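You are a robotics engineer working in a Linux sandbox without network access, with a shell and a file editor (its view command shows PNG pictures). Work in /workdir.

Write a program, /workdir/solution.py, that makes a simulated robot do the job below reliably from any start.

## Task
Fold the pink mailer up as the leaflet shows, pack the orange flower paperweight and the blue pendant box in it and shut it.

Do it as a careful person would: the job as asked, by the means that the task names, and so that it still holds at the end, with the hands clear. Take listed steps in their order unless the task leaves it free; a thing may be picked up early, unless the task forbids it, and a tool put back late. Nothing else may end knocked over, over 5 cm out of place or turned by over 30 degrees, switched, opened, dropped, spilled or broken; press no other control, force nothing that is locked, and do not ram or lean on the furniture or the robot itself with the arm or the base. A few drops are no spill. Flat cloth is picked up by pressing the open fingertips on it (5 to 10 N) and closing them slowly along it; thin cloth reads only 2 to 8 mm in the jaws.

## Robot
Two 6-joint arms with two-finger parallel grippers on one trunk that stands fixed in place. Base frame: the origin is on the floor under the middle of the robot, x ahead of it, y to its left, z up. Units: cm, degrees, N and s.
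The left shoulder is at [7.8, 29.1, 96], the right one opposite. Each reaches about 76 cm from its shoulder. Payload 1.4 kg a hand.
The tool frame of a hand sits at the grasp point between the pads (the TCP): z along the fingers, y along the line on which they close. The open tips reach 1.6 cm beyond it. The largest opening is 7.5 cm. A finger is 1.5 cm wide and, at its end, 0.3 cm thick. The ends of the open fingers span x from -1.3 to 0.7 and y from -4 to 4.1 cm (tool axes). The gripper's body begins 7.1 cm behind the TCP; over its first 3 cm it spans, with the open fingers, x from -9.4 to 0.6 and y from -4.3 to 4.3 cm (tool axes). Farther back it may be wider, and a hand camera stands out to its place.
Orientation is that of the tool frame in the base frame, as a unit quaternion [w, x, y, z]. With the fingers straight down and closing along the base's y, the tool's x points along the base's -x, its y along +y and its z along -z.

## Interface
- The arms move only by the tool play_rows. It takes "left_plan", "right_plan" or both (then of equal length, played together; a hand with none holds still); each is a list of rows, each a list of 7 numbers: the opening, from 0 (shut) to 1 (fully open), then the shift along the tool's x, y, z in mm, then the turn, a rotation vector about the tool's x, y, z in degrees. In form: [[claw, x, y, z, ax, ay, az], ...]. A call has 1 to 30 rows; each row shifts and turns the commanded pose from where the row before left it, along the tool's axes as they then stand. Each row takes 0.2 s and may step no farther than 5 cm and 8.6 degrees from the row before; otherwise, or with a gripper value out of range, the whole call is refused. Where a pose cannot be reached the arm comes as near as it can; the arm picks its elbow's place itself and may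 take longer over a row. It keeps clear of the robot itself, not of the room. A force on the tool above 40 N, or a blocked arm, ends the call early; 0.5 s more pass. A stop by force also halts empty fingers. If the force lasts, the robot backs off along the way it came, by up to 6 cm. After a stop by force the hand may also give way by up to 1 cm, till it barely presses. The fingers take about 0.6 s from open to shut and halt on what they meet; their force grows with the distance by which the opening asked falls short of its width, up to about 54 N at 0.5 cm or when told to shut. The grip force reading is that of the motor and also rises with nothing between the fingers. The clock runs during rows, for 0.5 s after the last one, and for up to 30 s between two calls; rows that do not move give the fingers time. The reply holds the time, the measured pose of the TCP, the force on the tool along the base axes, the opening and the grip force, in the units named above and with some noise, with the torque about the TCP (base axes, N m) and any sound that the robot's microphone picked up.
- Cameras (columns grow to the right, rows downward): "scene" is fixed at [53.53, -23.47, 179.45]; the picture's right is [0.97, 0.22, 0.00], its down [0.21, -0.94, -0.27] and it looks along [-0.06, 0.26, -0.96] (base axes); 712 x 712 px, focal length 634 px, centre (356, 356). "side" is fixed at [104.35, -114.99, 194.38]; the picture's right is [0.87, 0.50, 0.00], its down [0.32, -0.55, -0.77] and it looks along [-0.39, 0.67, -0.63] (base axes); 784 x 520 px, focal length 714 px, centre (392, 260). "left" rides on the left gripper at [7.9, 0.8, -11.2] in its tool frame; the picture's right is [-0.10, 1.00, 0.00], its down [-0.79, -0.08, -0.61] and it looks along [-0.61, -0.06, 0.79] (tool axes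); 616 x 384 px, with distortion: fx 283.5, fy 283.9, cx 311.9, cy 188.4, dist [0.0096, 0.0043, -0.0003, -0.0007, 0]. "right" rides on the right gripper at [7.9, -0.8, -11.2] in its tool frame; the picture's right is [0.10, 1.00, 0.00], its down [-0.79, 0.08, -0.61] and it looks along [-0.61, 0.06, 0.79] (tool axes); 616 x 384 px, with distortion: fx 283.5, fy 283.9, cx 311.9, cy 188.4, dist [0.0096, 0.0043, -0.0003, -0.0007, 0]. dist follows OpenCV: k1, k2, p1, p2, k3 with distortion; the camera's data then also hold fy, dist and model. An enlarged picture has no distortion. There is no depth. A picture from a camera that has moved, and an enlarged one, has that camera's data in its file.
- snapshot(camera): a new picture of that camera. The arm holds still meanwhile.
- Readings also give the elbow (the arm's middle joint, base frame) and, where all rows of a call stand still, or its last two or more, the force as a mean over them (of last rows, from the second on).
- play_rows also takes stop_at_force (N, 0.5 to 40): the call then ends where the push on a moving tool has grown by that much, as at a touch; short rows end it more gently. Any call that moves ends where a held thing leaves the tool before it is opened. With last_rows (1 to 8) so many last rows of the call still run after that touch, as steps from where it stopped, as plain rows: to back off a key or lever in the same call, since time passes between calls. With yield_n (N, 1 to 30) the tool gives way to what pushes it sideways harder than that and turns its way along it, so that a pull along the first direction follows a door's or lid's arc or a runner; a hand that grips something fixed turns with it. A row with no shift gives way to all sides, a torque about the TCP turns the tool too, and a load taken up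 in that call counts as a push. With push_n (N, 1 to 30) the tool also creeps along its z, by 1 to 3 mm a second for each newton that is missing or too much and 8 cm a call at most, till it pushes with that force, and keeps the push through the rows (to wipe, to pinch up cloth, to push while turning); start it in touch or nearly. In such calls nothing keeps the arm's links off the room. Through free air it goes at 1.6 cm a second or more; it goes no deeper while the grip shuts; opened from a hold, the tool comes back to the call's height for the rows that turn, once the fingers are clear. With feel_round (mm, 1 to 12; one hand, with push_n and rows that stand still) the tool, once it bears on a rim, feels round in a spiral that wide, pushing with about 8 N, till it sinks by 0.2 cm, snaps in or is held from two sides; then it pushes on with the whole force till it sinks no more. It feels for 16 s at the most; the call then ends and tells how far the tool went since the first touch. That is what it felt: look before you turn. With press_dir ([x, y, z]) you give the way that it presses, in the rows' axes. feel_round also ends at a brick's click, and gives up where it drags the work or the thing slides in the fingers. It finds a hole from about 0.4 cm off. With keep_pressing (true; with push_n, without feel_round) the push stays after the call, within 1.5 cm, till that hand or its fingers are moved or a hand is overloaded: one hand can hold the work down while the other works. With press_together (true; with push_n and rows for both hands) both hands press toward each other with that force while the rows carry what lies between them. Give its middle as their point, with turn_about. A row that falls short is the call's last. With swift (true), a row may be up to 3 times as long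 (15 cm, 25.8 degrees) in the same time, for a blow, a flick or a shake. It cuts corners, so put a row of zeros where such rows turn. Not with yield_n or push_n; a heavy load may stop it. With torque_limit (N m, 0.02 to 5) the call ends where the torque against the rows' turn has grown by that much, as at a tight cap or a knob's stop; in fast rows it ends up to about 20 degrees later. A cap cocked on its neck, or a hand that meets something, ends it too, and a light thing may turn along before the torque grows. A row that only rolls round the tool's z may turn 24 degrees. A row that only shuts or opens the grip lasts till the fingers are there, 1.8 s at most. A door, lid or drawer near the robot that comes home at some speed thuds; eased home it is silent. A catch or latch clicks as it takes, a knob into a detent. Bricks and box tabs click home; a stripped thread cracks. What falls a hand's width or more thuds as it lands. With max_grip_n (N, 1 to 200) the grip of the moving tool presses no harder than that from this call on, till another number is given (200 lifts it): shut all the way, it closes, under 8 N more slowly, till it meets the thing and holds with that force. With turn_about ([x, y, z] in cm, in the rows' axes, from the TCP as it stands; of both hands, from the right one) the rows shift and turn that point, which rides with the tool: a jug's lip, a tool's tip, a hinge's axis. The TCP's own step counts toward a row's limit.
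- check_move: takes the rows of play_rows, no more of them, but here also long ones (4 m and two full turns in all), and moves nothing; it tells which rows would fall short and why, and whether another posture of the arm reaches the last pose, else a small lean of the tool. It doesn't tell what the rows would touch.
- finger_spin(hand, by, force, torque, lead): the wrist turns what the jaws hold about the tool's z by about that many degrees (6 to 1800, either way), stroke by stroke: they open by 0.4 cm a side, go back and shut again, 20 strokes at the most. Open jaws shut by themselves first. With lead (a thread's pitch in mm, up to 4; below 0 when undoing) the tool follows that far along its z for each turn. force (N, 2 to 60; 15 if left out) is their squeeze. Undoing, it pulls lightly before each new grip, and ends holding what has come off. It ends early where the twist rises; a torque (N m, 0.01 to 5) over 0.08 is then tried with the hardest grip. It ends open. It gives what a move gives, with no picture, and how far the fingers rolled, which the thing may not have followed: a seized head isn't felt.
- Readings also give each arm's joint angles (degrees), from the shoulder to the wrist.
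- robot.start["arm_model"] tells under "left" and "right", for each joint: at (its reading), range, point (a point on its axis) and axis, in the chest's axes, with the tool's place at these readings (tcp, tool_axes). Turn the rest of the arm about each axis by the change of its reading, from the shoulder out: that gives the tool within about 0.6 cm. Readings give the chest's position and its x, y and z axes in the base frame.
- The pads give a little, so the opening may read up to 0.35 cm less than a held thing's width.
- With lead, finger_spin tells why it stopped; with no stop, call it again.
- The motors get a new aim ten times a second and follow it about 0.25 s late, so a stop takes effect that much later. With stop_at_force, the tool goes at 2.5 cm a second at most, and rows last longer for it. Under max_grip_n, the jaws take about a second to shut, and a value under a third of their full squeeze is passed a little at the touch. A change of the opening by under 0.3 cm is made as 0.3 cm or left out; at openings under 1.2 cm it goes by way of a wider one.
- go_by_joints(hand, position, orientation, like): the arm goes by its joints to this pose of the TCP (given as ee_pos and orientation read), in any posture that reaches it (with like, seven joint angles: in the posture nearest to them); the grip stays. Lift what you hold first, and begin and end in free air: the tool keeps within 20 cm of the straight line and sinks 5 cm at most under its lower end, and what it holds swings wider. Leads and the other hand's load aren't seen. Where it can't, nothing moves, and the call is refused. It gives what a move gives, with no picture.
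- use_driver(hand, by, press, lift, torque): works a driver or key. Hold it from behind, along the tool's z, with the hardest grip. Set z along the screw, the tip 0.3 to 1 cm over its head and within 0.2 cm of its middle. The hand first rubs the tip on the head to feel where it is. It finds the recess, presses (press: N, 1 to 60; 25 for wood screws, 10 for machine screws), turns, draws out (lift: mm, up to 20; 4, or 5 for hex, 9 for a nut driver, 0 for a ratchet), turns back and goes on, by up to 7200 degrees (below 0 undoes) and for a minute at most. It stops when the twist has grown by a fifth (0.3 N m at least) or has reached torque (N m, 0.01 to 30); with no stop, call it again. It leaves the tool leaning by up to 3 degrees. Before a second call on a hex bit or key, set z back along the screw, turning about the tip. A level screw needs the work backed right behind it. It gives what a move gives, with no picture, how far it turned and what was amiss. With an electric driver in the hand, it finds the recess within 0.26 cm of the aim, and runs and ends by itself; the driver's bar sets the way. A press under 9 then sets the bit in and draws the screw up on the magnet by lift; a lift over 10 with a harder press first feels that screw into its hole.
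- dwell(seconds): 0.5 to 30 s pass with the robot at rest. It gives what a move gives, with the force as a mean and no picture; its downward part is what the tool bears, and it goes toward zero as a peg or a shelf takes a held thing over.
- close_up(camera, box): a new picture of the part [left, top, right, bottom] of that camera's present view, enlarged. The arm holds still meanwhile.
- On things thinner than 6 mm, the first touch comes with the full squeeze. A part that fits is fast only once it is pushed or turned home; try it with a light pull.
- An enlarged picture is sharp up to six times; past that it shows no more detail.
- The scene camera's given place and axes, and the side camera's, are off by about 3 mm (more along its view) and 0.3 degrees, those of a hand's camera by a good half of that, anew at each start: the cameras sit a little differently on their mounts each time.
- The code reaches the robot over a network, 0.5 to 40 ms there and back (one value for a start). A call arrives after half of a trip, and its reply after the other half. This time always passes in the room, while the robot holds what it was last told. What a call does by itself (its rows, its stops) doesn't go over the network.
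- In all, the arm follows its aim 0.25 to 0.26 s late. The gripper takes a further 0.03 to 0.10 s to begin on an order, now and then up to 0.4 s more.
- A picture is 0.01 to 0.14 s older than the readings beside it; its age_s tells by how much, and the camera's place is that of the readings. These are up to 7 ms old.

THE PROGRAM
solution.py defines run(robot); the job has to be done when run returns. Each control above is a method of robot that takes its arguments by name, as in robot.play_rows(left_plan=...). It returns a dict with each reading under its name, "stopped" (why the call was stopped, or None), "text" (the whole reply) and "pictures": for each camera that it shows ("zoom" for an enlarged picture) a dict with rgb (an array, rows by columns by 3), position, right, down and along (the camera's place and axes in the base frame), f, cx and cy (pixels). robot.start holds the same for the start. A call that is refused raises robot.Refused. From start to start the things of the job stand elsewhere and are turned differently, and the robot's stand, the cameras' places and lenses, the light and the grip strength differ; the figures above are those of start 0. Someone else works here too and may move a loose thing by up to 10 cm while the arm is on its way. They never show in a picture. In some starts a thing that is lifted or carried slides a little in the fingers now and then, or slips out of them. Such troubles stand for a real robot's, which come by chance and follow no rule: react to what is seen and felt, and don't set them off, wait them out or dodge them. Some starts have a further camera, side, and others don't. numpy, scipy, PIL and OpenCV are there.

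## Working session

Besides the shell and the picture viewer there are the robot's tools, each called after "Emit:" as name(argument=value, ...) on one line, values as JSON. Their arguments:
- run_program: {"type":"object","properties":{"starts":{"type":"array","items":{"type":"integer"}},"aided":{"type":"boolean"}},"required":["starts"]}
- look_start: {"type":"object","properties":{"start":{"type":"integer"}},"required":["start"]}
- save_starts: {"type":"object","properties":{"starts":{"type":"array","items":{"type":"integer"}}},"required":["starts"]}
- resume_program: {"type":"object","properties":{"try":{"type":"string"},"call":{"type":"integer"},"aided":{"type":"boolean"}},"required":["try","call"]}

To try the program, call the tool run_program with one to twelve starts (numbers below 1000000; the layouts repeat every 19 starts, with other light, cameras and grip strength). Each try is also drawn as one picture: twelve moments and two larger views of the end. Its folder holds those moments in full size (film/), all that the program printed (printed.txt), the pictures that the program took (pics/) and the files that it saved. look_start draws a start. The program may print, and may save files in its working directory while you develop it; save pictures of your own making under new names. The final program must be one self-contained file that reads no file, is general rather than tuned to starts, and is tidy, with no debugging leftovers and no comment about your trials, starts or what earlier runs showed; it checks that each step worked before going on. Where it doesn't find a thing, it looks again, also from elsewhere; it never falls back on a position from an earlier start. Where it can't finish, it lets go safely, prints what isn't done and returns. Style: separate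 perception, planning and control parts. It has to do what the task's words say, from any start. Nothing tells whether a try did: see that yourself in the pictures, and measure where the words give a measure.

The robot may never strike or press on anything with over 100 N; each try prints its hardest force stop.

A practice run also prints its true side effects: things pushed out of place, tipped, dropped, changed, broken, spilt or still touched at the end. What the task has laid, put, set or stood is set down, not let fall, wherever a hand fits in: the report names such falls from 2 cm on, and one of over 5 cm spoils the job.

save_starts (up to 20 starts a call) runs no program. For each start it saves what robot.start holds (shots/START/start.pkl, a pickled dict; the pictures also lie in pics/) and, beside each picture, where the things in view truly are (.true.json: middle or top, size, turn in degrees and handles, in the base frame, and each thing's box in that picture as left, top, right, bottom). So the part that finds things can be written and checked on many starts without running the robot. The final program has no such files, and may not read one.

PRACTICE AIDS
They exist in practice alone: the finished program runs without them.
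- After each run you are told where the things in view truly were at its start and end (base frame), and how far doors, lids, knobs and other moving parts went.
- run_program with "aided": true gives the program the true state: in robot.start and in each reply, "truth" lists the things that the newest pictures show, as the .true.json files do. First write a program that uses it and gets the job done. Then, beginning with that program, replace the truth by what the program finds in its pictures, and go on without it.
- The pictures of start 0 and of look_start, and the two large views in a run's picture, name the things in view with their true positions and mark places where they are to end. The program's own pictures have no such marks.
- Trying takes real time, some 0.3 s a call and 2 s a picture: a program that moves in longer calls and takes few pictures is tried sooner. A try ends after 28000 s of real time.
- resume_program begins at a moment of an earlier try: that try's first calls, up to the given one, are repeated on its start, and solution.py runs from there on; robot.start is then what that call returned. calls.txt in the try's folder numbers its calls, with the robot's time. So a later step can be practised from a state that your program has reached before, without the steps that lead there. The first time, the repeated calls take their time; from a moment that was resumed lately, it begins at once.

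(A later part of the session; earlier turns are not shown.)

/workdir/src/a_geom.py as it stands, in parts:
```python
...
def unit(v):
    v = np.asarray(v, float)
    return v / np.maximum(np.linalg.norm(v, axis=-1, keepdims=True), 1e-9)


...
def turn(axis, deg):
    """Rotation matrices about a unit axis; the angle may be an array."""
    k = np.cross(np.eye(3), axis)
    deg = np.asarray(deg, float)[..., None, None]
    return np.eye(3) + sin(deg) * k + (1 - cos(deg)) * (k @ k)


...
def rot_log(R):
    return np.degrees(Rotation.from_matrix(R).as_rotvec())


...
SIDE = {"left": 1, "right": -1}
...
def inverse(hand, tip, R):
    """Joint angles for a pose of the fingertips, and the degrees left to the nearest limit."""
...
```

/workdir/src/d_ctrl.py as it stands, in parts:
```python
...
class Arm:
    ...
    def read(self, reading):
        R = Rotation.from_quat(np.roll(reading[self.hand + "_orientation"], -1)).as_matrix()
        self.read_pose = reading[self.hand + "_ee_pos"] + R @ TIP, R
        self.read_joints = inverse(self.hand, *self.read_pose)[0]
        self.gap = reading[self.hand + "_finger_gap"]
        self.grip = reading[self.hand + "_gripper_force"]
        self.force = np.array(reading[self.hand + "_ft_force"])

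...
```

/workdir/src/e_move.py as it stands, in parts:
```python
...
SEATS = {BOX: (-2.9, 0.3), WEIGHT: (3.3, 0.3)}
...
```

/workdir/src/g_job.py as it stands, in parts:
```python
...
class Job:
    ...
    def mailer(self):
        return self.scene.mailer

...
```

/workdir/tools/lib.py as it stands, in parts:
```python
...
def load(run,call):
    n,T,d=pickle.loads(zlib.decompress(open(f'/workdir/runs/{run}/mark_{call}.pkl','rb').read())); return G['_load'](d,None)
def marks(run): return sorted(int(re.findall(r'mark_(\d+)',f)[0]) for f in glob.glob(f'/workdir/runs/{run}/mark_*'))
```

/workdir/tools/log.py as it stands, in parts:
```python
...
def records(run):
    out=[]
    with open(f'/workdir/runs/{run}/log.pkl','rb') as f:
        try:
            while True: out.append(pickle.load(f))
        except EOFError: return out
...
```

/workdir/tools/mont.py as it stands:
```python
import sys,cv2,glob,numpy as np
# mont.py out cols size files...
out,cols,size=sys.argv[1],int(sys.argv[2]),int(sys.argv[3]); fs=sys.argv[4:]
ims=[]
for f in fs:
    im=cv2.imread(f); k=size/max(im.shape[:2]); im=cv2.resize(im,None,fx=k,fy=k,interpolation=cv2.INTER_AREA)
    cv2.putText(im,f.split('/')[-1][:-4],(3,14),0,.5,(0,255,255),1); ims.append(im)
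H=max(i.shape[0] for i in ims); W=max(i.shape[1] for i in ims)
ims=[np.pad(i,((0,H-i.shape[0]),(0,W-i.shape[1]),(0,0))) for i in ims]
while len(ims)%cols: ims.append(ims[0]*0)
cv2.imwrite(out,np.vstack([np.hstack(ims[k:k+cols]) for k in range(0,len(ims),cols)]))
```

```bash
cd /workdir && cat > /tmp/g.py <<'EOF'
import sys; sys.path.insert(0,'/workdir/tools')
from log import *
from lib import *
for s in (9,7,2,3):
    R=records(f'086_start{s}'); print(s)
    for k,r in enumerate(R):
        if r['chain'][-2:]==['lift_edge','wait']:
            h=[h for h,x in r['arms'].items() if x['agap']==0][0]; a,b,c=[R[k-i]['arms'][h] for i in (3,2,1)]
            A=turn(Z,r['place'][2]); o=np.r_[r['place'][:2],74]; p=(a['aim']-o)@A; out=A@(unit(np.array([p[0],0,0])) if abs(p[0])>8 else -Y)
            y=a['aimR'][:,1]*np.sign(a['aimR'][:,1]@out); sg=np.sign(a['aimR'][:,1]@out)
            t=lambda x:np.degrees(np.arcsin(sg*x['R'][2,1])).round(1)
            print(' ',r['n'],h,p.round(1),'lean x',np.degrees(np.arcsin(a['aimR'][2,0])).round(),'tilt',t(R[k-4]['arms'][h]),t(a),t(b),t(c),'out',((a['tip']-a['aim'])@out).round(2),((b['tip']-a['aim'])@out).round(2),'gap %.2f/%.0f -> %.2f'%(b['gap'],b['grip'],c['gap']),'q',a['q'].round())
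EOF
python3 /tmp/g.py
```

```text
9
  88 left [ 3.  -7.5  0.4] lean x 24.0 tilt -2.6 -0.6 -0.8 40.8 out 0.69 0.8 gap 6.20/16 -> 4.91 q [  1.  29. 139.   7.  67. 101.]
  137 left [-10.3   7.3   0.2] lean x -6.0 tilt -2.4 -1.8 -2.1 35.5 out 0.11 0.03 gap 6.43/17 -> 4.75 q [-5. 50. 86. 37. 88.  5.]
  192 left [-17.   -2.4   0.1] lean x -0.0 tilt -2.1 -2.3 -3.5 39.8 out 0.32 -0.12 gap 6.52/16 -> 4.68 q [  1.  22. 138.  17.  88.  51.]
  220 left [17.   2.4  0.4] lean x -24.0 tilt -2.1 -3.0 -3.1 37.0 out -0.39 -0.49 gap 6.61/16 -> 4.68 q [ 43.  62.  62.  43. 110.  58.]
7
  140 left [-3.  -7.5  0.4] lean x 24.0 tilt -2.0 -0.6 -0.8 41.1 out 0.8 0.8 gap 5.50/17 -> 4.92 q [ -2.  30. 140.   7.  68.  99.]
  189 left [-10.3   7.3   0.2] lean x -6.0 tilt -2.2 -1.6 -2.0 37.3 out 0.3 0.18 gap 6.10/16 -> 4.39 q [ 1. 52. 83. 40. 90. 11.]
  244 left [-17.   -2.4   0.1] lean x 0.0 tilt -2.3 -1.5 -1.8 41.3 out 0.39 0.47 gap 6.00/16 -> 4.88 q [ -2.  29. 127.  23.  89.  30.]
  260 right [17.   2.4  0.4] lean x -30.0 tilt -2.3 -2.3 -2.5 40.5 out 0.11 0.43 gap 5.59/16 -> 4.65 q [33. 61. 68. 23. 90.  4.]
2
  93 left [ 3.  -7.5  0.1] lean x -0.0 tilt -2.6 -2.4 -2.6 39.0 out -0.03 -0.1 gap 6.42/16 -> 4.03 q [ 37.  42. 101.  38.  92.  23.]
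  163 left [-10.3   7.3   0.3] lean x 18.0 tilt -2.9 -2.0 -1.9 36.5 out -0.18 0.5 gap 5.80/16 -> 4.34 q [-15.  22. 147.  18.  75.  60.]
3
  94 left [-3.  -7.5  0.3] lean x -12.0 tilt -2.6 -1.5 -1.3 35.2 out 0.61 0.82 gap 6.23/19 -> 0.00 q [ 28.  25. 132.  13.  85. -36.]
  110 left [-3.  -7.5  0.3] lean x -12.0 tilt -2.6 -1.7 -1.7 36.9 out 0.54 0.58 gap 6.35/18 -> 1.52 q [ 29.  25. 133.  12.  85. -36.]
  136 left [-3.  -7.5  0.3] lean x -18.0 tilt -2.8 -1.6 -2.2 39.8 out 0.68 0.45 gap 6.31/17 -> 4.79 q [ 32.  24. 135.   7.  80. -43.]
  183 left [-10.3   7.3   0.3] lean x -12.0 tilt -2.4 -1.9 -2.0 36.0 out 0.1 0.52 gap 5.81/16 -> 4.26 q [  7.  39. 107.  23.  93.  21.]
  238 left [-17.   -2.4   0.1] lean x -0.0 tilt -2.2 -2.0 -2.1 36.9 out 0.22 0.28 gap 6.50/19 -> 0.99 q [  3.  26. 131.  21.  89.  30.]
  254 left [-17.   -2.4   0.1] lean x 0.0 tilt -2.4 -1.9 -2.2 36.7 out 0.15 0.12 gap 6.54/19 -> 0.91 q [  4.  26. 131.  21.  89.  30.]
  282 left [-17.   -2.4   0.1] lean x -0.0 tilt -2.4 -2.1 -2.3 39.6 out 0.12 0.06 gap 6.46/16 -> 4.64 q [  1.  30. 123.  26.  89.  10.]
  298 left [17.   2.4  0.4] lean x -24.0 tilt -1.2 -2.6 -3.1 37.9 out -0.04 -0.19 gap 6.12/17 -> 4.48 q [ 45.  66.  56.  47. 111.  53.]
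```

```bash
cd /workdir && grep -E "^(TRUE|MARK)" runs/086_start3/printed.txt | cut -c1-110 | sed -n '3,8p;19,28p'; grep -E "^(TRUE)" runs/086_start2/printed.txt | cut -c1-110 | sed -n '2,4p'; python3 tools/log.py 086_start2 106 122
```

```text
TRUE [ 40.8  17.6 -63. ]  | err [0.02 0.03 0.54] LFE=4
MARK 101  stage 2 t 0 real 173
TRUE [ 40.7  17.5 -63. ] FW=9 | err [0.02 0.03 0.55] LFE=5
MARK 117  stage 2 t 0 real 210
TRUE [ 40.4  12.8 -74. ] FW=9 | err [ 0.04  0.02 -0.13] FW=-3 LFE=4
MARK 127  stage 2 t 0 real 238
TRUE [ 42.1  11.9 -61. ] FW=87 BW=42 RFE=-14 LFE=-14 LBE=26 | err [ 0.14  0.01 -0.05] LIW=3
MARK 245  stage 4 t 0 real 566
TRUE [ 42.4  12.  -60. ] FW=87 BW=42 RFE=-14 LFE=-14 LBE=26 | err [0.1  0.05 0.02] LIW=4
MARK 261  stage 4 t 0 real 609
TRUE [ 39.8  12.1 -78. ] FW=87 BW=41 RFE=-14 LFE=-14 LBE=26 | err [ 0.12  0.07 -0.02] LWT=-3
MARK 273  stage 4 t 0 real 635
TRUE [ 40.1  11.6 -77. ] FW=87 BW=40 RFE=-14 LFE=-14 LBE=26 LIW=20 | err [ 0.14  0.05 -0.24] 
MARK 289  stage 4 t 0 real 674
TRUE [ 39.3  12.3 -78. ] FW=87 BW=40 RFE=-14 RIW=20 LFE=-14 LBE=26 LIW=20 | err [0.06 0.09 0.24] 
MARK 305  stage 4 t 0 real 711
TRUE [ 32.3  16.8 -15. ] FW=13 | err [0.07 0.16 0.5 ] LBE=3
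TRUE [ 32.7  16.5 -15. ] FW=44 | err [0.14 0.15 0.43] 
TRUE [ 33.   16.2 -15. ] FW=94 RFE=-36 LFE=-36 | err [0.17 0.25 0.42] 
106 sweep |R 2.7,-10.2,0.3 lag -0.0,0.8,0.4 ld 0,0,0 f 3,7,-3 g 0.00/44
107 sweep>trim |R 2.7,-10.2,0.3 lag 0.0,0.8,0.5 ld 0,0,0 f 2,11,-5 g 0.00/43
108 push_along>work |L -0.4,2.7,0.3 lag 0.9,0.1,0.3 ld 0,-2,-19 f 2,-5,-26 g 4.94/0 |R 2.7,-9.5,2.1 lag -0.0,0.6,-0.2 ld -0,2,4 f 1,8,2 g 0.00/44
109 push_along>work |L -0.4,2.6,0.4 lag 0.9,0.2,0.2 ld 0,-4,-19 f 2,-6,-25 g 4.94/0 |R 2.7,-8.4,3.4 lag -0.0,0.2,-0.5 ld -0,4,2 f 2,10,-1 g 0.00/44
110 push_along>work |L -0.3,2.6,0.5 lag 0.8,0.2,0.2 ld 0,-5,-19 f 2,-6,-25 g 4.94/0 |R 2.7,-6.8,4.2 lag 0.0,-0.3,-0.4 ld -0,5,-0 f 3,12,-2 g 0.00/44
111 push_along>work |L -0.4,2.6,0.4 lag 0.9,0.2,0.2 ld 0,-4,-19 f 2,-4,-25 g 4.94/0 |R 2.6,-6.3,3.4 lag 0.1,0.9,0.8 ld -0,4,-1 f 4,12,-2 g 0.00/44
112 push_along>work |L -0.3,2.6,0.4 lag 0.8,0.2,0.3 ld 0,-4,-19 f 3,-4,-25 g 4.94/0 |R 2.6,-6.3,3.4 lag 0.1,0.9,0.8 ld -0,4,1 f 1,8,3 g 0.00/44
113 push_along>work |L -0.4,2.6,0.4 lag 0.9,0.2,0.3 ld -0,-5,-19 f 2,-6,-26 g 4.94/0 |R 2.7,-5.9,3.6 lag 0.0,0.4,0.6 ld 0,5,2 f 2,8,6 g 0.00/44
114 push_along>work |L -0.4,2.6,0.4 lag 0.9,0.2,0.2 ld -0,-5,-19 f 1,-6,-26 g 4.97/0 |R 2.9,-4.0,5.2 lag -0.2,-0.9,-1.0 ld 0,5,3 f 4,10,-0 g 0.00/44
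115 push_along>work |L -0.3,2.6,0.4 lag 0.8,0.2,0.2 ld 0,-5,-19 f 4,-5,-24 g 4.97/0 |R 3.1,-1.3,5.1 lag -0.4,-2.2,-1.2 ld -0,5,-2 f 5,8,-2 g 0.00/44
116 push_along>work |L -0.1,2.6,0.6 lag 0.6,0.2,0.0 ld 0,-3,-19 f 2,-0,-24 g 4.97/0 |R 2.6,-2.3,1.0 lag 0.1,0.4,1.6 ld -0,3,-4 f 4,8,-2 g 0.00/44
117 sweep>wait
118 sweep>work |L -0.0,2.7,0.6 lag 0.5,0.1,0.1 ld 0,0,-19 f 4,0,-25 g 4.97/0 |R 3.8,-10.3,7.3 lag -0.3,0.0,0.4 ld 0,0,0 f -4,-6,1 g 0.00/44
119 sweep>let_go |L -0.3,5.4,4.3 lag -0.7,-0.1,-0.2 ld 0,0,0 f -1,1,3 g 4.97/0
120 rest>travel
121 rest>travel
```

```bash
cd /workdir && grep -E "^(TRUE|MARK|LOOK|   plan_move|   in_pl|STEP)" runs/086_start9/printed.txt | sed -n '/bend the right lid wing call 619/,/MARK 680/p;/bend the tuck flap call 701/,/MARK 734/p' | sed -e 's/RFE=.*RLW/RLW/; s/LFE=.*LLW/LLW/' | cut -c1-130; python3 tools/log.py 086_start9 502 520; python3 tools/log.py 086_start9 642 650
```

```text
STEP bend the right lid wing call 619
   plan_move (array([ 41.92,   9.84, -80.69]), 'left', np.float64(0.3), [array([ 3.  , -5.13,  3.3 ])]) cpu 0.3
   in_place [-0.    0.    0.04] 0.91 171
LOOK [ 41.86   9.72 -80.6 ] FW=91 BW=91 L=-3 RLW=-1 LLW=91 cpu 2.5
TRUE [ 42.2   9.7 -81. ] FW=90 BW=90 RFE=89 RBE=89 ROW=90 RWT=83 RIW=96 LLW=91 | err [-0.34  0.02  0.4 ] RWT=-30 RIW=24 LWT=-16 LI
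MARK 630  stage 7 t 0 real 1521
   plan_move (array([ 42.,   0., -80.]), 'left', np.float64(0.4), [array([ 3.  , -5.11,  3.3 ])]) cpu 0.3
   in_place [ 0.    0.01 -0.02] 0.83 170
LOOK [ 41.83  -0.18 -79.76] FW=91 BW=91 L=-2 RLW=-1 LLW=91 cpu 2.5
TRUE [ 42.1  -0.2 -80. ] FW=90 BW=90 RFE=89 RBE=89 ROW=90 RWT=83 RIW=96 LLW=91 | err [-0.27  0.02  0.24] RWT=-27 RIW=24 LWT=-16 LI
MARK 641  stage 7 t 0 real 1544
   in_place [ 0.01  0.   -0.03] 0.89 149
LOOK [ 40.75  -0.77 -77.53] FW=90 BW=91 L=-3 RLW=-2 LLW=91 cpu 1.6
TRUE [ 41.   -0.8 -78. ] FW=89 BW=90 RLW=-1 LLW=91 | err [-0.25  0.03  0.47] RWT=-26 RIW=24 LWT=-29 LIW=18
MARK 660  stage 7 t 0 real 1603
STEP bend the right lid wing call 660
   in_place [ 0.01 -0.   -0.03] 0.90 165
LOOK [ 40.73  -0.83 -77.6 ] FW=91 BW=91 L=-3 RLW=63 LLW=91 cpu 1.6
TRUE [ 41.   -0.9 -78. ] FW=90 BW=90 L=-1 RLW=63 LLW=91 | err [-0.27  0.07  0.4 ] RWT=-25 RIW=24 LWT=-30 LIW=18
MARK 680  stage 7 t 0 real 1688
STEP bend the tuck flap call 701
   plan_move (array([ 44.,  12., -80.]), 'left', np.float64(5.1), [array([ 3.  , -5.11,  3.3 ])]) cpu 0.3
   in_place [ 0.01  0.   -0.02] 0.88 140
LOOK [ 44.16  11.58 -80.33] FW=91 BW=91 L=-2 RLW=91 LLW=90 cpu 2.4
TRUE [ 44.5  11.6 -81. ] FW=91 BW=90 RLW=90 LLW=90 | err [-0.34 -0.02  0.67] RWT=-26 RIW=24 LWT=-29 LIW=18
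MARK 712  stage 8 t 0 real 1798
   in_place [-0.01  0.02 -0.07] 0.89 171
LOOK [ 49.45  10.96 -92.85] FW=92 BW=91 L=-3 RLW=90 LLW=91 cpu 2.3
TRUE [ 49.8  10.9 -93. ] FW=91 BW=90 RLW=90 LLW=90 | err [-0.35  0.06  0.15] RWT=-26 RIW=24 LWT=-28 LIW=18
MARK 734  stage 8 t 0 real 1841
504 carry>travel
506 carry |R 38.0,5.0,3.9 lag 0.0,0.2,0.2 ld 0,0,0 f 0,-1,-2 g 7.46/0
507 carry>trim |R 37.9,5.0,3.9 lag 0.1,0.2,0.2 ld 0,0,0 f -3,6,-2 g 7.46/0
508 carry>trim |R 38.0,5.1,3.8 lag -0.0,0.1,0.3 ld 0,0,0 f -3,10,-1 g 7.46/0
509 carry |R 38.0,5.3,3.4 lag 0.0,-0.0,-1.9 ld 0,0,0 f 1,-0,-12 g 7.42/0
510 carry>trim |R 38.0,5.3,3.3 lag 0.0,-0.1,-1.7 ld 0,0,0 f 0,7,-18 g 7.41/0
511 carry |R 38.2,5.5,7.1 lag -0.2,-0.2,0.6 ld 0,0,0 f 0,2,3 g 7.46/0
512 release>let_go |R 36.2,4.5,11.1 lag -0.0,-0.3,0.5 ld 0,0,0 f -2,1,3 g 7.46/0
513 rest>travel
520 carry>travel
642 approach>travel
644 turn_flap>take_hold |L -4.4,-4.0,5.7 lag -1.1,-1.1,-2.5 ld 0,0,0 f 8,5,-14 g 2.95/0
645 take_hold>pinch |L -3.5,-3.3,5.1 lag -2.0,-1.8,-1.9 ld 0,0,0 f 2,1,-7 g 0.00/36
646 turn_flap>take_hold |L -3.5,-3.4,5.1 lag -2.0,-1.7,-1.9 ld 0,0,-3 f -1,-3,-9 g 0.00/36
647 turn_flap>travel
648 turn_flap |R 10.6,4.6,10.8 lag -0.2,0.7,0.5 ld 0,0,0 f -2,-7,-1 g 3.50/0
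649 turn_pinched>pinch |R 10.5,5.0,10.8 lag -0.1,0.2,0.5 ld 0,0,0 f -1,-7,-0 g 0.00/0
650 turn_pinched>work |L -3.5,-3.4,4.9 lag -2.0,-1.7,-1.7 ld 0,0,-3 f -1,-1,-9 g 0.00/36 |R 6.6,2.7,11.3 lag 0.3,-0.1,0.1 ld 0,0,0 f -5,5,1 g 0.00/0
```

```bash
cd /workdir && cat > /tmp/g.py <<'EOF'
import sys; sys.path.insert(0,'/workdir/tools')
from log import *
from lib import *
E=[]
for s in (9,7,2,3):
    R=records(f'086_start{s}')
    for k,r in enumerate(R[:-1]):
        if r['chain'][-1:]==['travel'] and 'rest' not in r['chain'] and len(r['chain'])>1 and R[k+1]['chain']!=r['chain']:
            h=[h for h in SIDE if h+'_plan' in r['kw']][0]; x=r['arms'][h]; e=x['aim']-x['tip']; E.append(np.linalg.norm(e))
            if E[-1]>.9: print(s,r['n'],r['chain'],h,e.round(1),rot_log(x['aimR']@x['R'].T).round(1),x['q'].round(),r['kw'])
print(np.percentile(E,[10,50,75,90,97]),len(E))
EOF
python3 /tmp/g.py; python3 tools/log.py 086_start9 714 721;  python3 tools/log.py 086_start9 520 528; ls runs/086_start9/pics | sed -n '1,3p;150,153p'; grep -n " 50[3-6] \|^50[3-6] " runs/086_start9/calls.txt
```

```text
9 129 ['lift_edge', 'approach', 'travel'] left [ 1.1 -0.1  0.2] [ 0.4 -1.5  2. ] [-5. 46. 86. 42. 87.  3.] {'left_plan': 9}
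9 157 ['turn_by_ear', 'take_hold', 'approach', 'travel'] right [ 0.9 -0.2  0.4] [ 0.6 -0.6 -1. ] [50. 59. 64. 24. 90.  5.] {'right_plan': 18}
9 161 ['turn_by_ear', 'travel'] left [ 1.  -0.   0.3] [-0.6 -0.5  1.1] [-25.  45. 106.  40.  45.  11.] {'left_plan': 15}
9 169 ['turn_by_ear', 'travel'] left [-1.  -0.3  0.4] [-1.6  1.8 -1.1] [-21.  32. 118.  25.  52.  10.] {'left_plan': 2}
9 212 ['lift_edge', 'approach', 'travel'] left [ 1.1 -0.2  0.3] [-0.7 -1.8  2.5] [ 44.  58.  62.  47. 109.  56.] {'left_plan': 15}
9 228 ['sweep', 'take_hold', 'approach', 'travel'] right [0.4 0.7 0.8] [ 2.  -1.4  0.2] [ 36.  29. 115.   7.  45. -55.] {'right_plan': 12}
9 233 ['sweep', 'travel'] left [ 1.3 -0.6  0.3] [-0.9 -3.3  0.5] [ 27.   0. 148.  26.  88. -47.] {'left_plan': 8}
9 270 ['sweep', 'take_hold', 'approach', 'travel'] left [ 1.1 -0.3  0.6] [-1.3 -3.4 -0.4] [  4.  11. 134.  23.  52. -70.] {'left_plan': 8}
9 275 ['sweep', 'travel'] right [0.6 0.6 0.3] [ 1.5 -1.4 -2.6] [ 45.  31. 107.  27.  89.  34.] {'right_plan': 12}
9 302 ['sweep', 'take_hold', 'approach', 'travel'] right [0.9 0.2 0.1] [ 1.1 -1.4 -2.2] [ 52.  54.  71.  29. 108.  38.] {'right_plan': 17}
9 306 ['sweep', 'travel'] left [0.9 0.2 0.8] [-1.1 -1.8  0.3] [-18.  51.  83.  56.  44. -69.] {'left_plan': 8}
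9 385 ['fold_side', 'crease_top', 'travel'] right [0.9 0.7 0.6] [ 1.3  0.3 -1.3] [21. 57. 79. 33. 48. 16.] {'right_plan': 12}
9 444 ['fold_side', 'take_hold', 'approach', 'travel'] right [0.9 0.4 0.4] [ 2.  -1.8 -2.4] [ 59.  41.  91.  15. 119.  39.] {'right_plan': 16}
9 504 ['carry', 'travel'] right [ 0.9 -0.1  0.2] [-0.1 -2.  -2.4] [ 20.  45.  77.  48. 113.  65.] {'right_plan': 16}
9 520 ['carry', 'travel'] right [1.1 0.  0.7] [ 0.8 -1.9 -2.3] [17. 44. 81. 27. 90.  4.] {'right_plan': 11}
9 529 ['carry', 'travel'] right [0.8 0.2 1. ] [ 1.  -1.6 -0.8] [ 58.  58.  57.  35. 117.  42.] {'right_plan': 15}
9 541 ['carry', 'travel'] right [0.9 0.3 0.7] [ 0.8 -1.6 -1.1] [ 15.  53.  67.  27.  74. -20.] {'right_plan': 12}
9 549 ['carry', 'travel'] right [0.8 0.3 0.9] [ 1.4 -2.4 -3.4] [ 42.  28. 109.  13. 107.  31.] {'right_plan': 6}
9 569 ['carry', 'travel'] left [1.4 0.  1.1] [-0.2 -4.2 -0.2] [ 16.  13. 132.   6. 103.  26.] {'left_plan': 11}
9 581 ['turn_flap', 'take_hold', 'approach', 'travel'] right [1.1 0.4 0.8] [ 2.5 -2.  -2.6] [ 61.  39.  98.   8. 124.  39.] {'right_plan': 15}
9 601 ['squeeze_flap', 'take_hold', 'approach', 'travel'] right [1.  0.6 0.2] [ 1.1 -0.5 -0.8] [ 50.  49.  70.  40.  65. -45.] {'right_plan': 16}
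9 642 ['turn_flap', 'take_hold', 'approach', 'travel'] left [ 0.9 -0.6  0.2] [-1.4 -1.9  0.7] [ 31.  18. 121.  22.  66. -41.] {'left_plan': 9}
9 661 ['turn_flap', 'take_hold', 'approach', 'travel'] left [ 1.1 -0.7  0.7] [-2.3 -2.5 -0. ] [ 27.  11. 142.  -9.  53. -35.] {'left_plan': 11}
9 666 ['turn_flap', 'travel'] right [0.7 0.6 0.6] [ 1.4 -1.5  0.7] [ 11.  48.  59.  77.  49. -94.] {'right_plan': 9}
9 702 ['shift', 'approach', 'travel'] left [ 1.  -0.6  0.1] [-1.4 -1.2  1.2] [ 43.  28. 106.  21.  72. -28.] {'left_plan': 13}
9 713 ['turn_flap', 'take_hold', 'approach', 'travel'] left [ 1.1 -0.5  1.1] [-2.3 -3.9  1.9] [ 34.   5. 157. -26. 122.  32.] {'left_plan': 14}
9 718 ['turn_flap', 'travel'] right [0.2 0.2 0.8] [ 2.2 -1.2  1. ] [ 19.  47.  76.  14.  13. -46.] {'right_plan': 14}
9 735 ['turn_flap', 'take_hold', 'approach', 'travel'] left [ 1.4 -0.2  1.4] [-2.4 -4.2  1.9] [ 20.  14. 149. -34. 103.  13.] {'left_plan': 12}
9 740 ['turn_flap', 'travel'] right [0.3 0.2 1. ] [ 1.5 -1.5  0.8] [ 17.  45.  87. -13.  21. -26.] {'right_plan': 15}
7 80 ['pull_out', 'take_hold', 'approach', 'travel'] left [ 1.  -0.1  1.1] [-0.1 -3.1 -0.4] [  7.  60.  81. -14.  75. -87.] {'left_plan': 16}
7 84 ['pull_out', 'travel'] right [0.9 0.4 0.3] [ 1.7 -1.  -1.4] [50. 60. 64. 16. 93.  2.] {'right_plan': 18}
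7 108 ['drag', 'travel'] left [1.3 0.2 0.4] [ 0.7 -2.3 -0.8] [ -2.  29. 117.  35.  90. -82.] {'left_plan': 8}
7 118 ['lift_edge', 'approach', 'travel'] left [ 0.9 -0.1  0.3] [-0.3 -1.   2.2] [  2.  18. 144.  13.  74. 102.] {'left_plan': 22}
7 132 ['lift_edge', 'approach', 'travel'] left [ 1.3 -0.3  1. ] [-1.2 -2.3  0.8] [ -2.  24. 139.  14.  68.  98.] {'left_plan': 22}
7 148 ['sweep', 'take_hold', 'approach', 'travel'] left [ 0.9 -0.4  1.2] [-0.4 -0.8  1.6] [ 1. 69. 57. 75. 67. 49.] {'left_plan': 17}
7 152 ['sweep', 'travel'] right [0.7 0.6 0.5] [ 1.9 -1.5 -1.1] [ 71.  41. 105.  -0. 110. -34.] {'right_plan': 17}
7 181 ['lift_edge', 'approach', 'travel'] left [ 1.6 -0.3  1.1] [-0.7 -3.1  1.9] [ 1. 49. 83. 44. 90.  9.] {'left_plan': 10}
7 197 ['shift', 'approach', 'travel'] left [ 1.  -0.2  1. ] [-0.9 -2.5 -0.2] [ 26.  26. 111.  44.  91. -55.] {'left_plan': 7}
7 213 ['turn_by_ear', 'travel'] left [ 1.  -0.4  1.2] [-1.2 -1.2  0.9] [-19.  68.  63.  75.  51.  -8.] {'left_plan': 13}
7 221 ['turn_by_ear', 'travel'] left [ 0.2 -0.2  1.1] [-0.5 -1.  -1.3] [-17.  48.  92.  49.  53.  -7.] {'left_plan': 2}
7 236 ['lift_edge', 'approach', 'travel'] left [ 1.5 -0.2  0.6] [-0.6 -3.1  2. ] [ -2.  26. 126.  30.  89.  28.] {'left_plan': 14}
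7 252 ['lift_edge', 'approach', 'travel'] right [0.9 0.3 0.2] [ 1.2 -1.2 -1.5] [33. 57. 66. 27. 90.  2.] {'right_plan': 15}
7 273 ['sweep', 'travel'] left [ 1.1 -0.4  0.7] [-0.9 -2.9  0.8] [ 12.   7. 142.  27.  96.  72.] {'left_plan': 17}
7 299 ['sweep', 'take_hold', 'approach', 'travel'] left [ 1.9 -0.6  1.6] [-2.  -5.  -0.2] [ 12.   5. 146.   3.  64. -42.] {'left_plan': 9}
7 304 ['sweep', 'travel'] right [0.9 0.4 0.1] [ 1.3 -1.1 -1.9] [ 35.  35. 100.  22.  84.   5.] {'right_plan': 12}
7 329 ['sweep', 'take_hold', 'approach', 'travel'] right [0.8 0.5 0.2] [ 1.3 -0.9 -1.3] [51. 57. 67. 25. 93.  3.] {'right_plan': 18}
7 333 ['sweep', 'travel'] left [ 1.6 -0.3  1.2] [-1.8 -3.6  0. ] [-23.  43. 100.  47.  46. -54.] {'left_plan': 8}
7 355 ['shift', 'approach', 'travel'] left [ 1.1 -0.2  1.2] [-0.9 -3.4  1.4] [ 35.  31. 104.  45.  96. -23.] {'left_plan': 8}
7 367 ['sweep', 'take_hold', 'approach', 'travel'] left [ 1.3 -0.5  1.1] [-1.2 -3.4  2.4] [ 19.  32. 114.  32.  96.  50.] {'left_plan': 14}
7 394 ['shift', 'approach', 'travel'] left [ 1.4 -0.5  1. ] [-1.1 -4.  -0.2] [ 31.  13. 128.  37.  92. -56.] {'left_plan': 8}
7 406 ['fold_side', 'take_hold', 'approach', 'travel'] left [ 0.8 -0.3  1.1] [-0.2 -2.   1.6] [-3. 51. 68. 66. 91.  6.] {'left_plan': 11}
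7 468 ['shift', 'approach', 'travel'] left [ 1.4 -0.4  1.2] [-0.9 -3.7  0.3] [ 30.  27. 110.  46.  90. -47.] {'left_plan': 8}
7 480 ['fold_side', 'take_hold', 'approach', 'travel'] right [1.  0.7 0.8] [ 3.2 -2.6 -2.4] [ 54.  22. 131. -16. 124.  28.] {'right_plan': 13}
7 485 ['fold_side', 'crease_top', 'travel'] left [ 1.3 -0.3  1.1] [-1.2 -2.6  0. ] [-20.  42. 112.  33.  51.  -5.] {'left_plan': 12}
7 505 ['fold_side', 'roll_in', 'travel'] left [ 0.6 -0.   1.1] [-0.5 -1.3  0.9] [  1.  15. 144. -19.  64.  31.] {'left_plan': 16}
7 543 ['carry', 'travel'] right [ 1.  -0.1  0.3] [ 0.1 -2.2 -2.7] [ 16.  41.  84.  37. 111.  44.] {'right_plan': 14}
7 552 ['carry', 'travel'] right [1.2 0.1 0.3] [-0.6 -2.5 -0.7] [ 55.  52.  65.  39. 113.  43.] {'right_plan': 13}
7 573 ['carry', 'travel'] right [1.1 0.2 0.4] [ 0.9 -2.  -1.3] [ 50.  41.  85.  28. 113.  37.] {'right_plan': 11}
7 588 ['turn_flap', 'take_hold', 'approach', 'travel'] right [1.1 0.7 0.6] [ 2.9 -2.7 -2.8] [ 53.  23. 125.  -5. 122.  31.] {'right_plan': 12}
7 593 ['turn_flap', 'travel'] left [ 0.8 -0.5  1.7] [-1.6 -3.1 -0.8] [ -1.  30.  91.  57.  52. -79.] {'left_plan': 7}
7 613 ['squeeze_flap', 'approach', 'travel'] left [ 0.8 -0.3  1.6] [-1.7 -0.9  1.4] [-12.  38.  97.  53.  48.  84.] {'left_plan': 23}
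7 627 ['turn_flap', 'take_hold', 'approach', 'travel'] left [ 1.2 -0.5  1.5] [-1.8 -3.4  0.4] [ 35.   8. 146.  -8. 118.  35.] {'left_plan': 12}
7 647 ['squeeze_flap', 'take_hold', 'approach', 'travel'] left [ 1.6 -0.9  1.7] [-2.6 -4.3 -0.4] [ 16.  19. 132.   9.  46. -54.] {'left_plan': 10}
7 652 ['squeeze_flap', 'approach', 'travel'] right [0.6 0.6 0.5] [ 1.7 -1.1  0.4] [ 18.  41.  79.  46.  38. -73.] {'right_plan': 10}
7 666 ['turn_flap', 'take_hold', 'approach', 'travel'] left [ 1.3 -0.7  1.3] [-1.5 -3.4 -0. ] [ 28.  25. 111.  42.  81. -52.] {'left_plan': 8}
7 686 ['squeeze_flap', 'approach', 'travel'] left [ 0.4 -0.3  1.8] [-1.3 -2.2  0.1] [ 22.  36.  65.  67.  69. -55.] {'left_plan': 9}
2 101 ['sweep', 'take_hold', 'approach', 'travel'] left [ 1.5 -0.6  0.6] [-1.  -3.3 -0.2] [  6.  16. 144.   8.  54. -64.] {'left_plan': 10}
2 105 ['sweep', 'travel'] right [0.9 0.8 0.5] [ 2.  -0.1 -2.3] [ 36.  38. 118.   1.  58.  55.] {'right_plan': 12}
2 128 ['sweep', 'take_hold', 'approach', 'travel'] left [ 1.4 -0.5  0.7] [-1.5 -3.3 -0.9] [  6.  22. 134.  23.  51. -82.] {'left_plan': 9}
2 132 ['sweep', 'travel'] right [0.7 0.6 0.6] [ 2.  -0.2 -2.3] [ 36.  28. 132. -10.  65.  85.] {'right_plan': 16}
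2 155 ['lift_edge', 'approach', 'travel'] left [1.  0.3 0.1] [ 0.5 -1.   2. ] [-14.  16. 147.  26.  74.  57.] {'left_plan': 20}
2 183 ['shift', 'approach', 'travel'] left [ 0.9 -0.7  0.2] [-1.2 -1.9  1.5] [ 36.   4. 136.  36.  81. -28.] {'left_plan': 8}
2 203 ['shift', 'approach', 'travel'] left [ 0.7 -0.6  0.3] [-1.5 -2.1 -1.1] [ 17.   5. 138.  45.  60. -92.] {'left_plan': 9}
2 215 ['shift', 'approach', 'travel'] left [ 1.1 -0.5  0.3] [-1.5 -3.  -0.6] [ 12.  -6. 148.  40.  61. -81.] {'left_plan': 8}
2 231 ['shift', 'approach', 'travel'] left [ 0.7 -0.6  0.4] [-1.3 -2.2 -1.1] [ 17.   3. 139.  44.  60. -93.] {'left_plan': 9}
2 257 ['shift', 'approach', 'travel'] left [ 1.4 -0.3  0.4] [-1.2 -3.4 -0.9] [  5.   1. 141.  37.  61. -79.] {'left_plan': 7}
3 102 ['lift_edge', 'approach', 'travel'] left [ 1.3 -0.5  0.3] [-0.9 -2.7  0.9] [ 29.  19. 131.  20.  85. -37.] {'left_plan': 9}
3 118 ['drag', 'travel'] left [ 1.4 -0.   0.3] [ 1.1 -2.7  1.3] [ -0.  24. 127.  32.  90. -37.] {'left_plan': 7}
3 128 ['lift_edge', 'approach', 'travel'] left [ 1.2 -0.8  0.5] [-1.4 -2.5  0.4] [ 32.  19. 133.  15.  80. -44.] {'left_plan': 10}
3 144 ['sweep', 'take_hold', 'approach', 'travel'] left [ 0.7 -0.4  0.5] [-1.9 -1.8 -0.5] [ 10.  45.  96.  45.  44. -98.] {'left_plan': 10}
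3 148 ['sweep', 'travel'] right [0.6 0.6 0.6] [ 2.6 -1.6 -1.4] [ 64.  30. 124. -10.  99. -17.] {'right_plan': 14}
3 203 ['turn_by_ear', 'take_hold', 'approach', 'travel'] right [0.9 0.6 0.4] [ 1.8 -1.3 -1.8] [ 51.  52.  77.  23. 100.  18.] {'right_plan': 17}
3 230 ['lift_edge', 'approach', 'travel'] left [ 0.9 -0.1  0.1] [ 0.1 -1.6  2.3] [  4.  21. 130.  29.  88.  27.] {'left_plan': 13}
3 274 ['lift_edge', 'approach', 'travel'] left [ 1.1 -0.1  0.1] [ 0.3 -1.5  2. ] [  1.  26. 123.  32.  88.   8.] {'left_plan': 11}
3 311 ['sweep', 'travel'] left [ 1.8 -0.6  0.4] [-1.  -3.9  0.5] [ 27.  -6. 155.  19.  92. -54.] {'left_plan': 8}
3 361 ['sweep', 'take_hold', 'approach', 'travel'] left [ 1.4 -0.6  0.8] [-1.9 -3.5 -0.4] [ 11.   1. 146.  14.  57. -64.] {'left_plan': 8}
3 366 ['sweep', 'travel'] right [0.7 0.6 0.3] [ 1.3 -1.3 -2.7] [ 41.  28. 111.  27.  88.  26.] {'right_plan': 11}
3 416 ['shift', 'approach', 'travel'] left [ 0.9 -0.1  0.2] [-0.4 -2.1  0.8] [ 38.  22. 113.  44.  92. -43.] {'left_plan': 8}
3 543 ['fold_side', 'take_hold', 'approach', 'travel'] right [0.7 0.6 1.2] [ 3.5 -2.7 -2.3] [ 53.  24. 130. -15. 123.  28.] {'right_plan': 13}
3 605 ['carry', 'travel'] right [1.3 0.2 0.7] [ 0.8 -2.3 -2.5] [15. 39. 89. 26. 88. -2.] {'right_plan': 10}
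3 613 ['carry', 'travel'] right [ 1.4 -0.1  0.6] [-0.5 -2.9 -2.2] [ 53.  50.  70.  35. 109.  38.] {'right_plan': 12}
[0.51 0.98 1.41 1.74 1.97] 156
715 turn_flap>take_hold |L -8.6,0.6,3.0 lag 0.1,0.4,0.2 ld 0,0,0 f 1,4,-4 g 3.50/0
716 take_hold>pinch |L -8.3,1.0,3.2 lag -0.2,0.0,0.0 ld 0,0,0 f 1,2,-3 g 0.00/11
717 turn_flap>take_hold |L -9.9,-1.9,0.6 lag 1.4,2.9,2.6 ld 0,0,-8 f 0,-0,-5 g 0.00/11
718 turn_flap>travel
719 turn_flap |R 4.6,4.9,17.7 lag -0.1,0.3,0.0 ld 0,0,0 f -1,-1,-3 g 3.49/0
720 turn_pinched>pinch |R 4.5,5.2,17.6 lag 0.0,0.0,0.1 ld 0,0,0 f -0,-2,-2 g 0.00/14
721 turn_pinched>work |L -9.9,-1.9,0.6 lag 1.4,2.9,2.6 ld 0,0,-8 f -1,-0,-6 g 0.00/10 |R 4.6,2.7,14.8 lag -0.1,0.2,0.6 ld 0,0,0 f -2,5,-4 g 0.00/14
520 carry>travel
522 carry |R 36.3,9.0,3.9 lag -0.1,0.2,0.2 ld 0,0,0 f 1,-1,-2 g 7.46/0
523 carry>trim |R 36.3,9.1,4.0 lag -0.1,0.1,0.1 ld 0,0,0 f 0,5,-2 g 7.46/0
524 carry>trim |R 36.3,9.1,4.0 lag -0.1,0.0,0.1 ld 0,0,0 f -1,7,-1 g 7.46/0
525 carry |R 36.3,8.9,1.5 lag -0.1,0.2,0.1 ld 0,0,0 f 0,1,-4 g 7.46/0
526 carry>trim |R 36.3,8.9,1.5 lag -0.1,0.3,0.1 ld 0,0,0 f -0,11,-4 g 7.46/0
527 carry |R 36.3,9.3,1.7 lag -0.0,-0.2,-0.1 ld 0,0,0 f -1,9,-1 g 5.05/0
528 carry |R 36.0,9.1,6.8 lag 0.0,0.0,0.9 ld 0,0,0 f -2,2,3 g 4.33/11
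000_left.json
000_left.png
000_right.json
304_zoom.png
305_scene.json
305_scene.png
307_zoom.json
503:503 915.2 s close_up
504:504 920.0 s play_rows
505:505 920.0 s snapshot
506:506 921.4 s play_rows
```

```bash
cd /workdir && cat > /tmp/g.py <<'EOF'
import sys; sys.path.insert(0,'/workdir/tools')
from log import *
from lib import *
for s in (9,7,2,3):
    R=records(f'086_start{s}')
    for h in SIDE:
        A=[];B=[];S=[]
        for k,r in enumerate(R[:-1]):
            if r['n']<52 and r['chain']==['travel'] and R[k+1]['chain']==['wait'] and h+'_plan' in r['kw']:
                f=lambda x:inverse(h,x['aim'],x['aimR'])[0]-inverse(h,x['tip'],x['R'])[0]
                d=r['arms'][h]['q']-R[k-1]['arms'][h]['q']
                A.append(f(r['arms'][h])); B.append(f(R[k+1]['arms'][h])); S.append(np.sign(d))
        A,B,S=map(np.array,(A,B,S)); print(s,h,'after travel',(A*S).mean(0),'after dwell',(B*S).mean(0),'sd',(B*S).std(0),'bias',B.mean(0))
EOF
python3 /tmp/g.py
```

```text
9 left after travel [ 0.02  0.27 -0.01  1.77  1.15  1.32] after dwell [-0.12  0.15 -0.19  0.19  0.19  0.16] sd [0.14 0.37 0.48 0.59 0.2  0.45] bias [-0.06 -0.1  -0.09 -0.18  0.08 -0.14]
9 right after travel [-0.06  0.36  0.4   1.54  1.36  1.28] after dwell [-0.18  0.19  0.16  0.32  0.18  0.  ] sd [0.14 0.6  0.49 0.35 0.26 0.23] bias [ 0.03 -0.38  0.3  -0.42 -0.08  0.04]
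7 left after travel [0.09 0.16 0.14 2.34 1.05 1.27] after dwell [-0.    0.04  0.01  0.31  0.12  0.07] sd [0.17 0.27 0.33 0.33 0.18 0.23] bias [-0.12  0.01 -0.22 -0.16 -0.06  0.02]
7 right after travel [-0.11  0.56  0.55  2.01  1.25  1.34] after dwell [-0.22  0.34  0.13  0.26  0.18  0.15] sd [0.14 0.25 0.49 0.36 0.16 0.22] bias [-0.02  0.01 -0.3  -0.11 -0.   -0.08]
2 left after travel [ 0.13  0.05 -0.04  1.36  0.85  1.27] after dwell [ 0.04 -0.17 -0.35  0.    0.19  0.03] sd [0.18 0.13 0.16 0.24 0.14 0.23] bias [ 0.1   0.01 -0.13  0.1   0.04  0.11]
2 right after travel [-0.02  0.59  0.31  2.    1.13  1.19] after dwell [-0.11  0.4   0.02  0.14  0.02 -0.13] sd [0.14 0.29 0.56 0.45 0.14 0.22] bias [ 0.01 -0.04 -0.13 -0.08 -0.1   0.13]
3 left after travel [ 0.06 -0.04  0.13  2.82  1.06  1.13] after dwell [-0.   -0.27 -0.13  0.31  0.24  0.02] sd [0.07 0.54 0.18 0.63 0.25 0.17] bias [-0.05  0.23 -0.06 -0.3  -0.04  0.02]
3 right after travel [-0.07  0.54  0.46  2.06  1.52  1.34] after dwell [-0.21  0.33  0.35  0.47  0.18  0.1 ] sd [0.17 0.43 0.4  0.22 0.15 0.19] bias [ 0.01 -0.11 -0.17 -0.07  0.   -0.1 ]
```

```bash
cd /workdir && cat > /tmp/g.py <<'EOF'
import sys; sys.path.insert(0,'/workdir/tools')
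from lib import *
run='086_start9'
for c in [m for m in marks(run) if 495<m<582]:
    n,T,_=pickle.loads(zlib.decompress(open(f'/workdir/runs/{run}/mark_{c}.pkl','rb').read())); j=load(run,c)
    print(c,[(T[k]['centre'],T[k]['yaw']) for k in SEATS],[(j.items[k].foot) for k in SEATS], j.mailer.place)
EOF
python3 /tmp/g.py; ls runs/086_start9/pics | grep -E "^(505|521)"; ls runs/086_start3/pics | tail -24 | grep png | tr '\n' ' '; python3 tools/mont.py pics/m.png 3 520 runs/086_start9/pics/505_right.png runs/086_start9/pics/521_right.png runs/086_start3/pics/623_zoom.png runs/086_start3/pics/62[4-9]_{left,right}.png 2>&1 | tail -1
```

```text
501 [([61.5, -11.5, 76.1], -51.0), ([52.8, -17.4, 76.2], -56.0)] [array([ 61.07, -11.39,  75.1 ]), array([ 52.46, -17.18,  75.1 ])] [ 42.26  19.4  -82.15]
517 [([61.5, -11.5, 76.1], -51.0), ([56.2, -15.2, 76.2], -53.0)] [array([ 61.1, -11.4,  75.1]), array([ 55.86, -15.04,  75.1 ])] [ 42.26  19.39 -82.15]
538 [([61.5, -11.5, 76.1], -51.0), ([42.9, 15.6, 75.4], -52.0)] [array([ 61.11, -11.39,  75.1 ]), array([42.51, 15.62, 74.3 ])] [ 42.12  19.06 -80.93]
558 [([42.2, -3.6, 75.0], -89.0), ([42.9, 15.6, 75.4], -52.0)] [array([41.79, -3.51, 74.  ]), array([42.52, 15.61, 74.3 ])] [ 42.12  19.06 -80.93]
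578 [([41.8, 22.7, 75.3], -84.0), ([42.6, 15.9, 75.4], -53.0)] [array([41.88, -3.52, 74.  ]), array([42.22, 15.92, 74.3 ])] [ 41.88  19.44 -82.13]
651_zoom.png 653_right.png 666_zoom.png 667_zoom.png 668_zoom.png 669_scene.png 670_zoom.png 672_left.png 675_right.png 679_scene.png 682_scene.png 685_scene.png AttributeError: 'NoneType' object has no attribute 'shape'
```

```bash
cd /workdir && P=runs/086_start3/pics; python3 tools/mont.py pics/m.png 3 460 $P/670_zoom.png $P/672_left.png $P/675_right.png
```

```text
(no output)
```

View /workdir/pics/m.png

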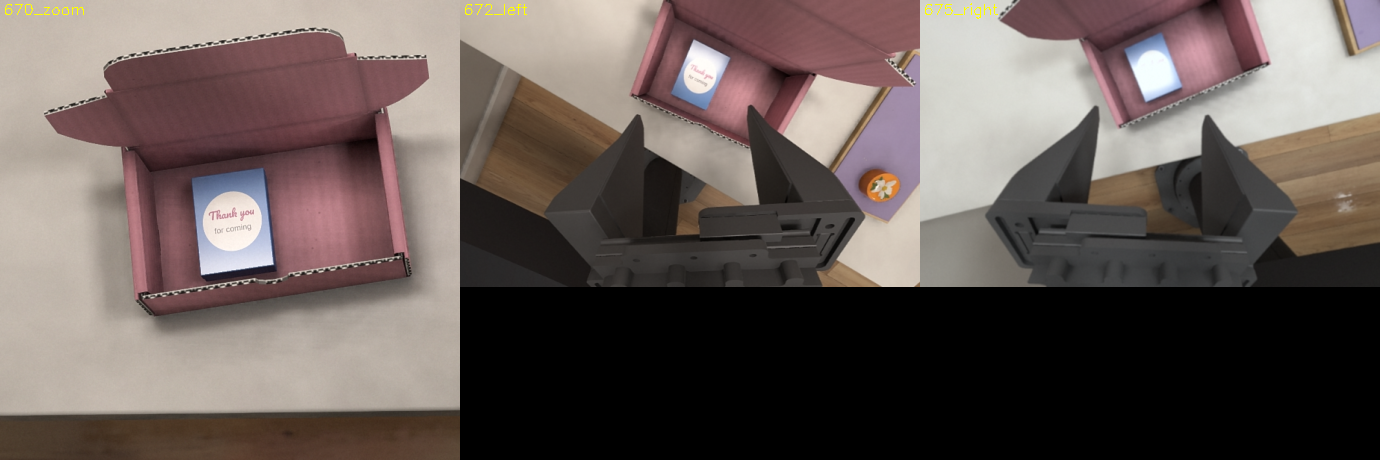

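```bash
cd /workdir && P=runs/086_start7/pics; ls $P | tail -12 | grep png | tr '\n' ' '; cat $P/$(ls $P | grep json | tail -1) | tr -d ' \n' | cut -c1-400; echo; tail -5 runs/086_start7/calls.txt; grep -c -E "snapshot|close_up" runs/086_start7/calls.txt; ls $P/*.png | wc -l; python3 tools/mont.py pics/m.png 3 440 $(ls $P/*.png | tail -3)
```

```text
744_zoom.png 745_zoom.png 747_zoom.png 755_zoom.png 756_zoom.png 757_zoom.png {"position":[24.53,-42.32,111.41],"right":[-0.8966,0.4235,-0.1296],"down":[0.1302,0.5316,0.8369],"along":[0.4233,0.7335,-0.5318],"f":834.7,"cx":106.3,"cy":142.2,"age_s":0.089}

707 1371.1 s play_rows
708 1375.4 s play_rows
709 1375.4 s close_up
710 1375.6 s close_up
711 1375.6 s close_up
171
175
```

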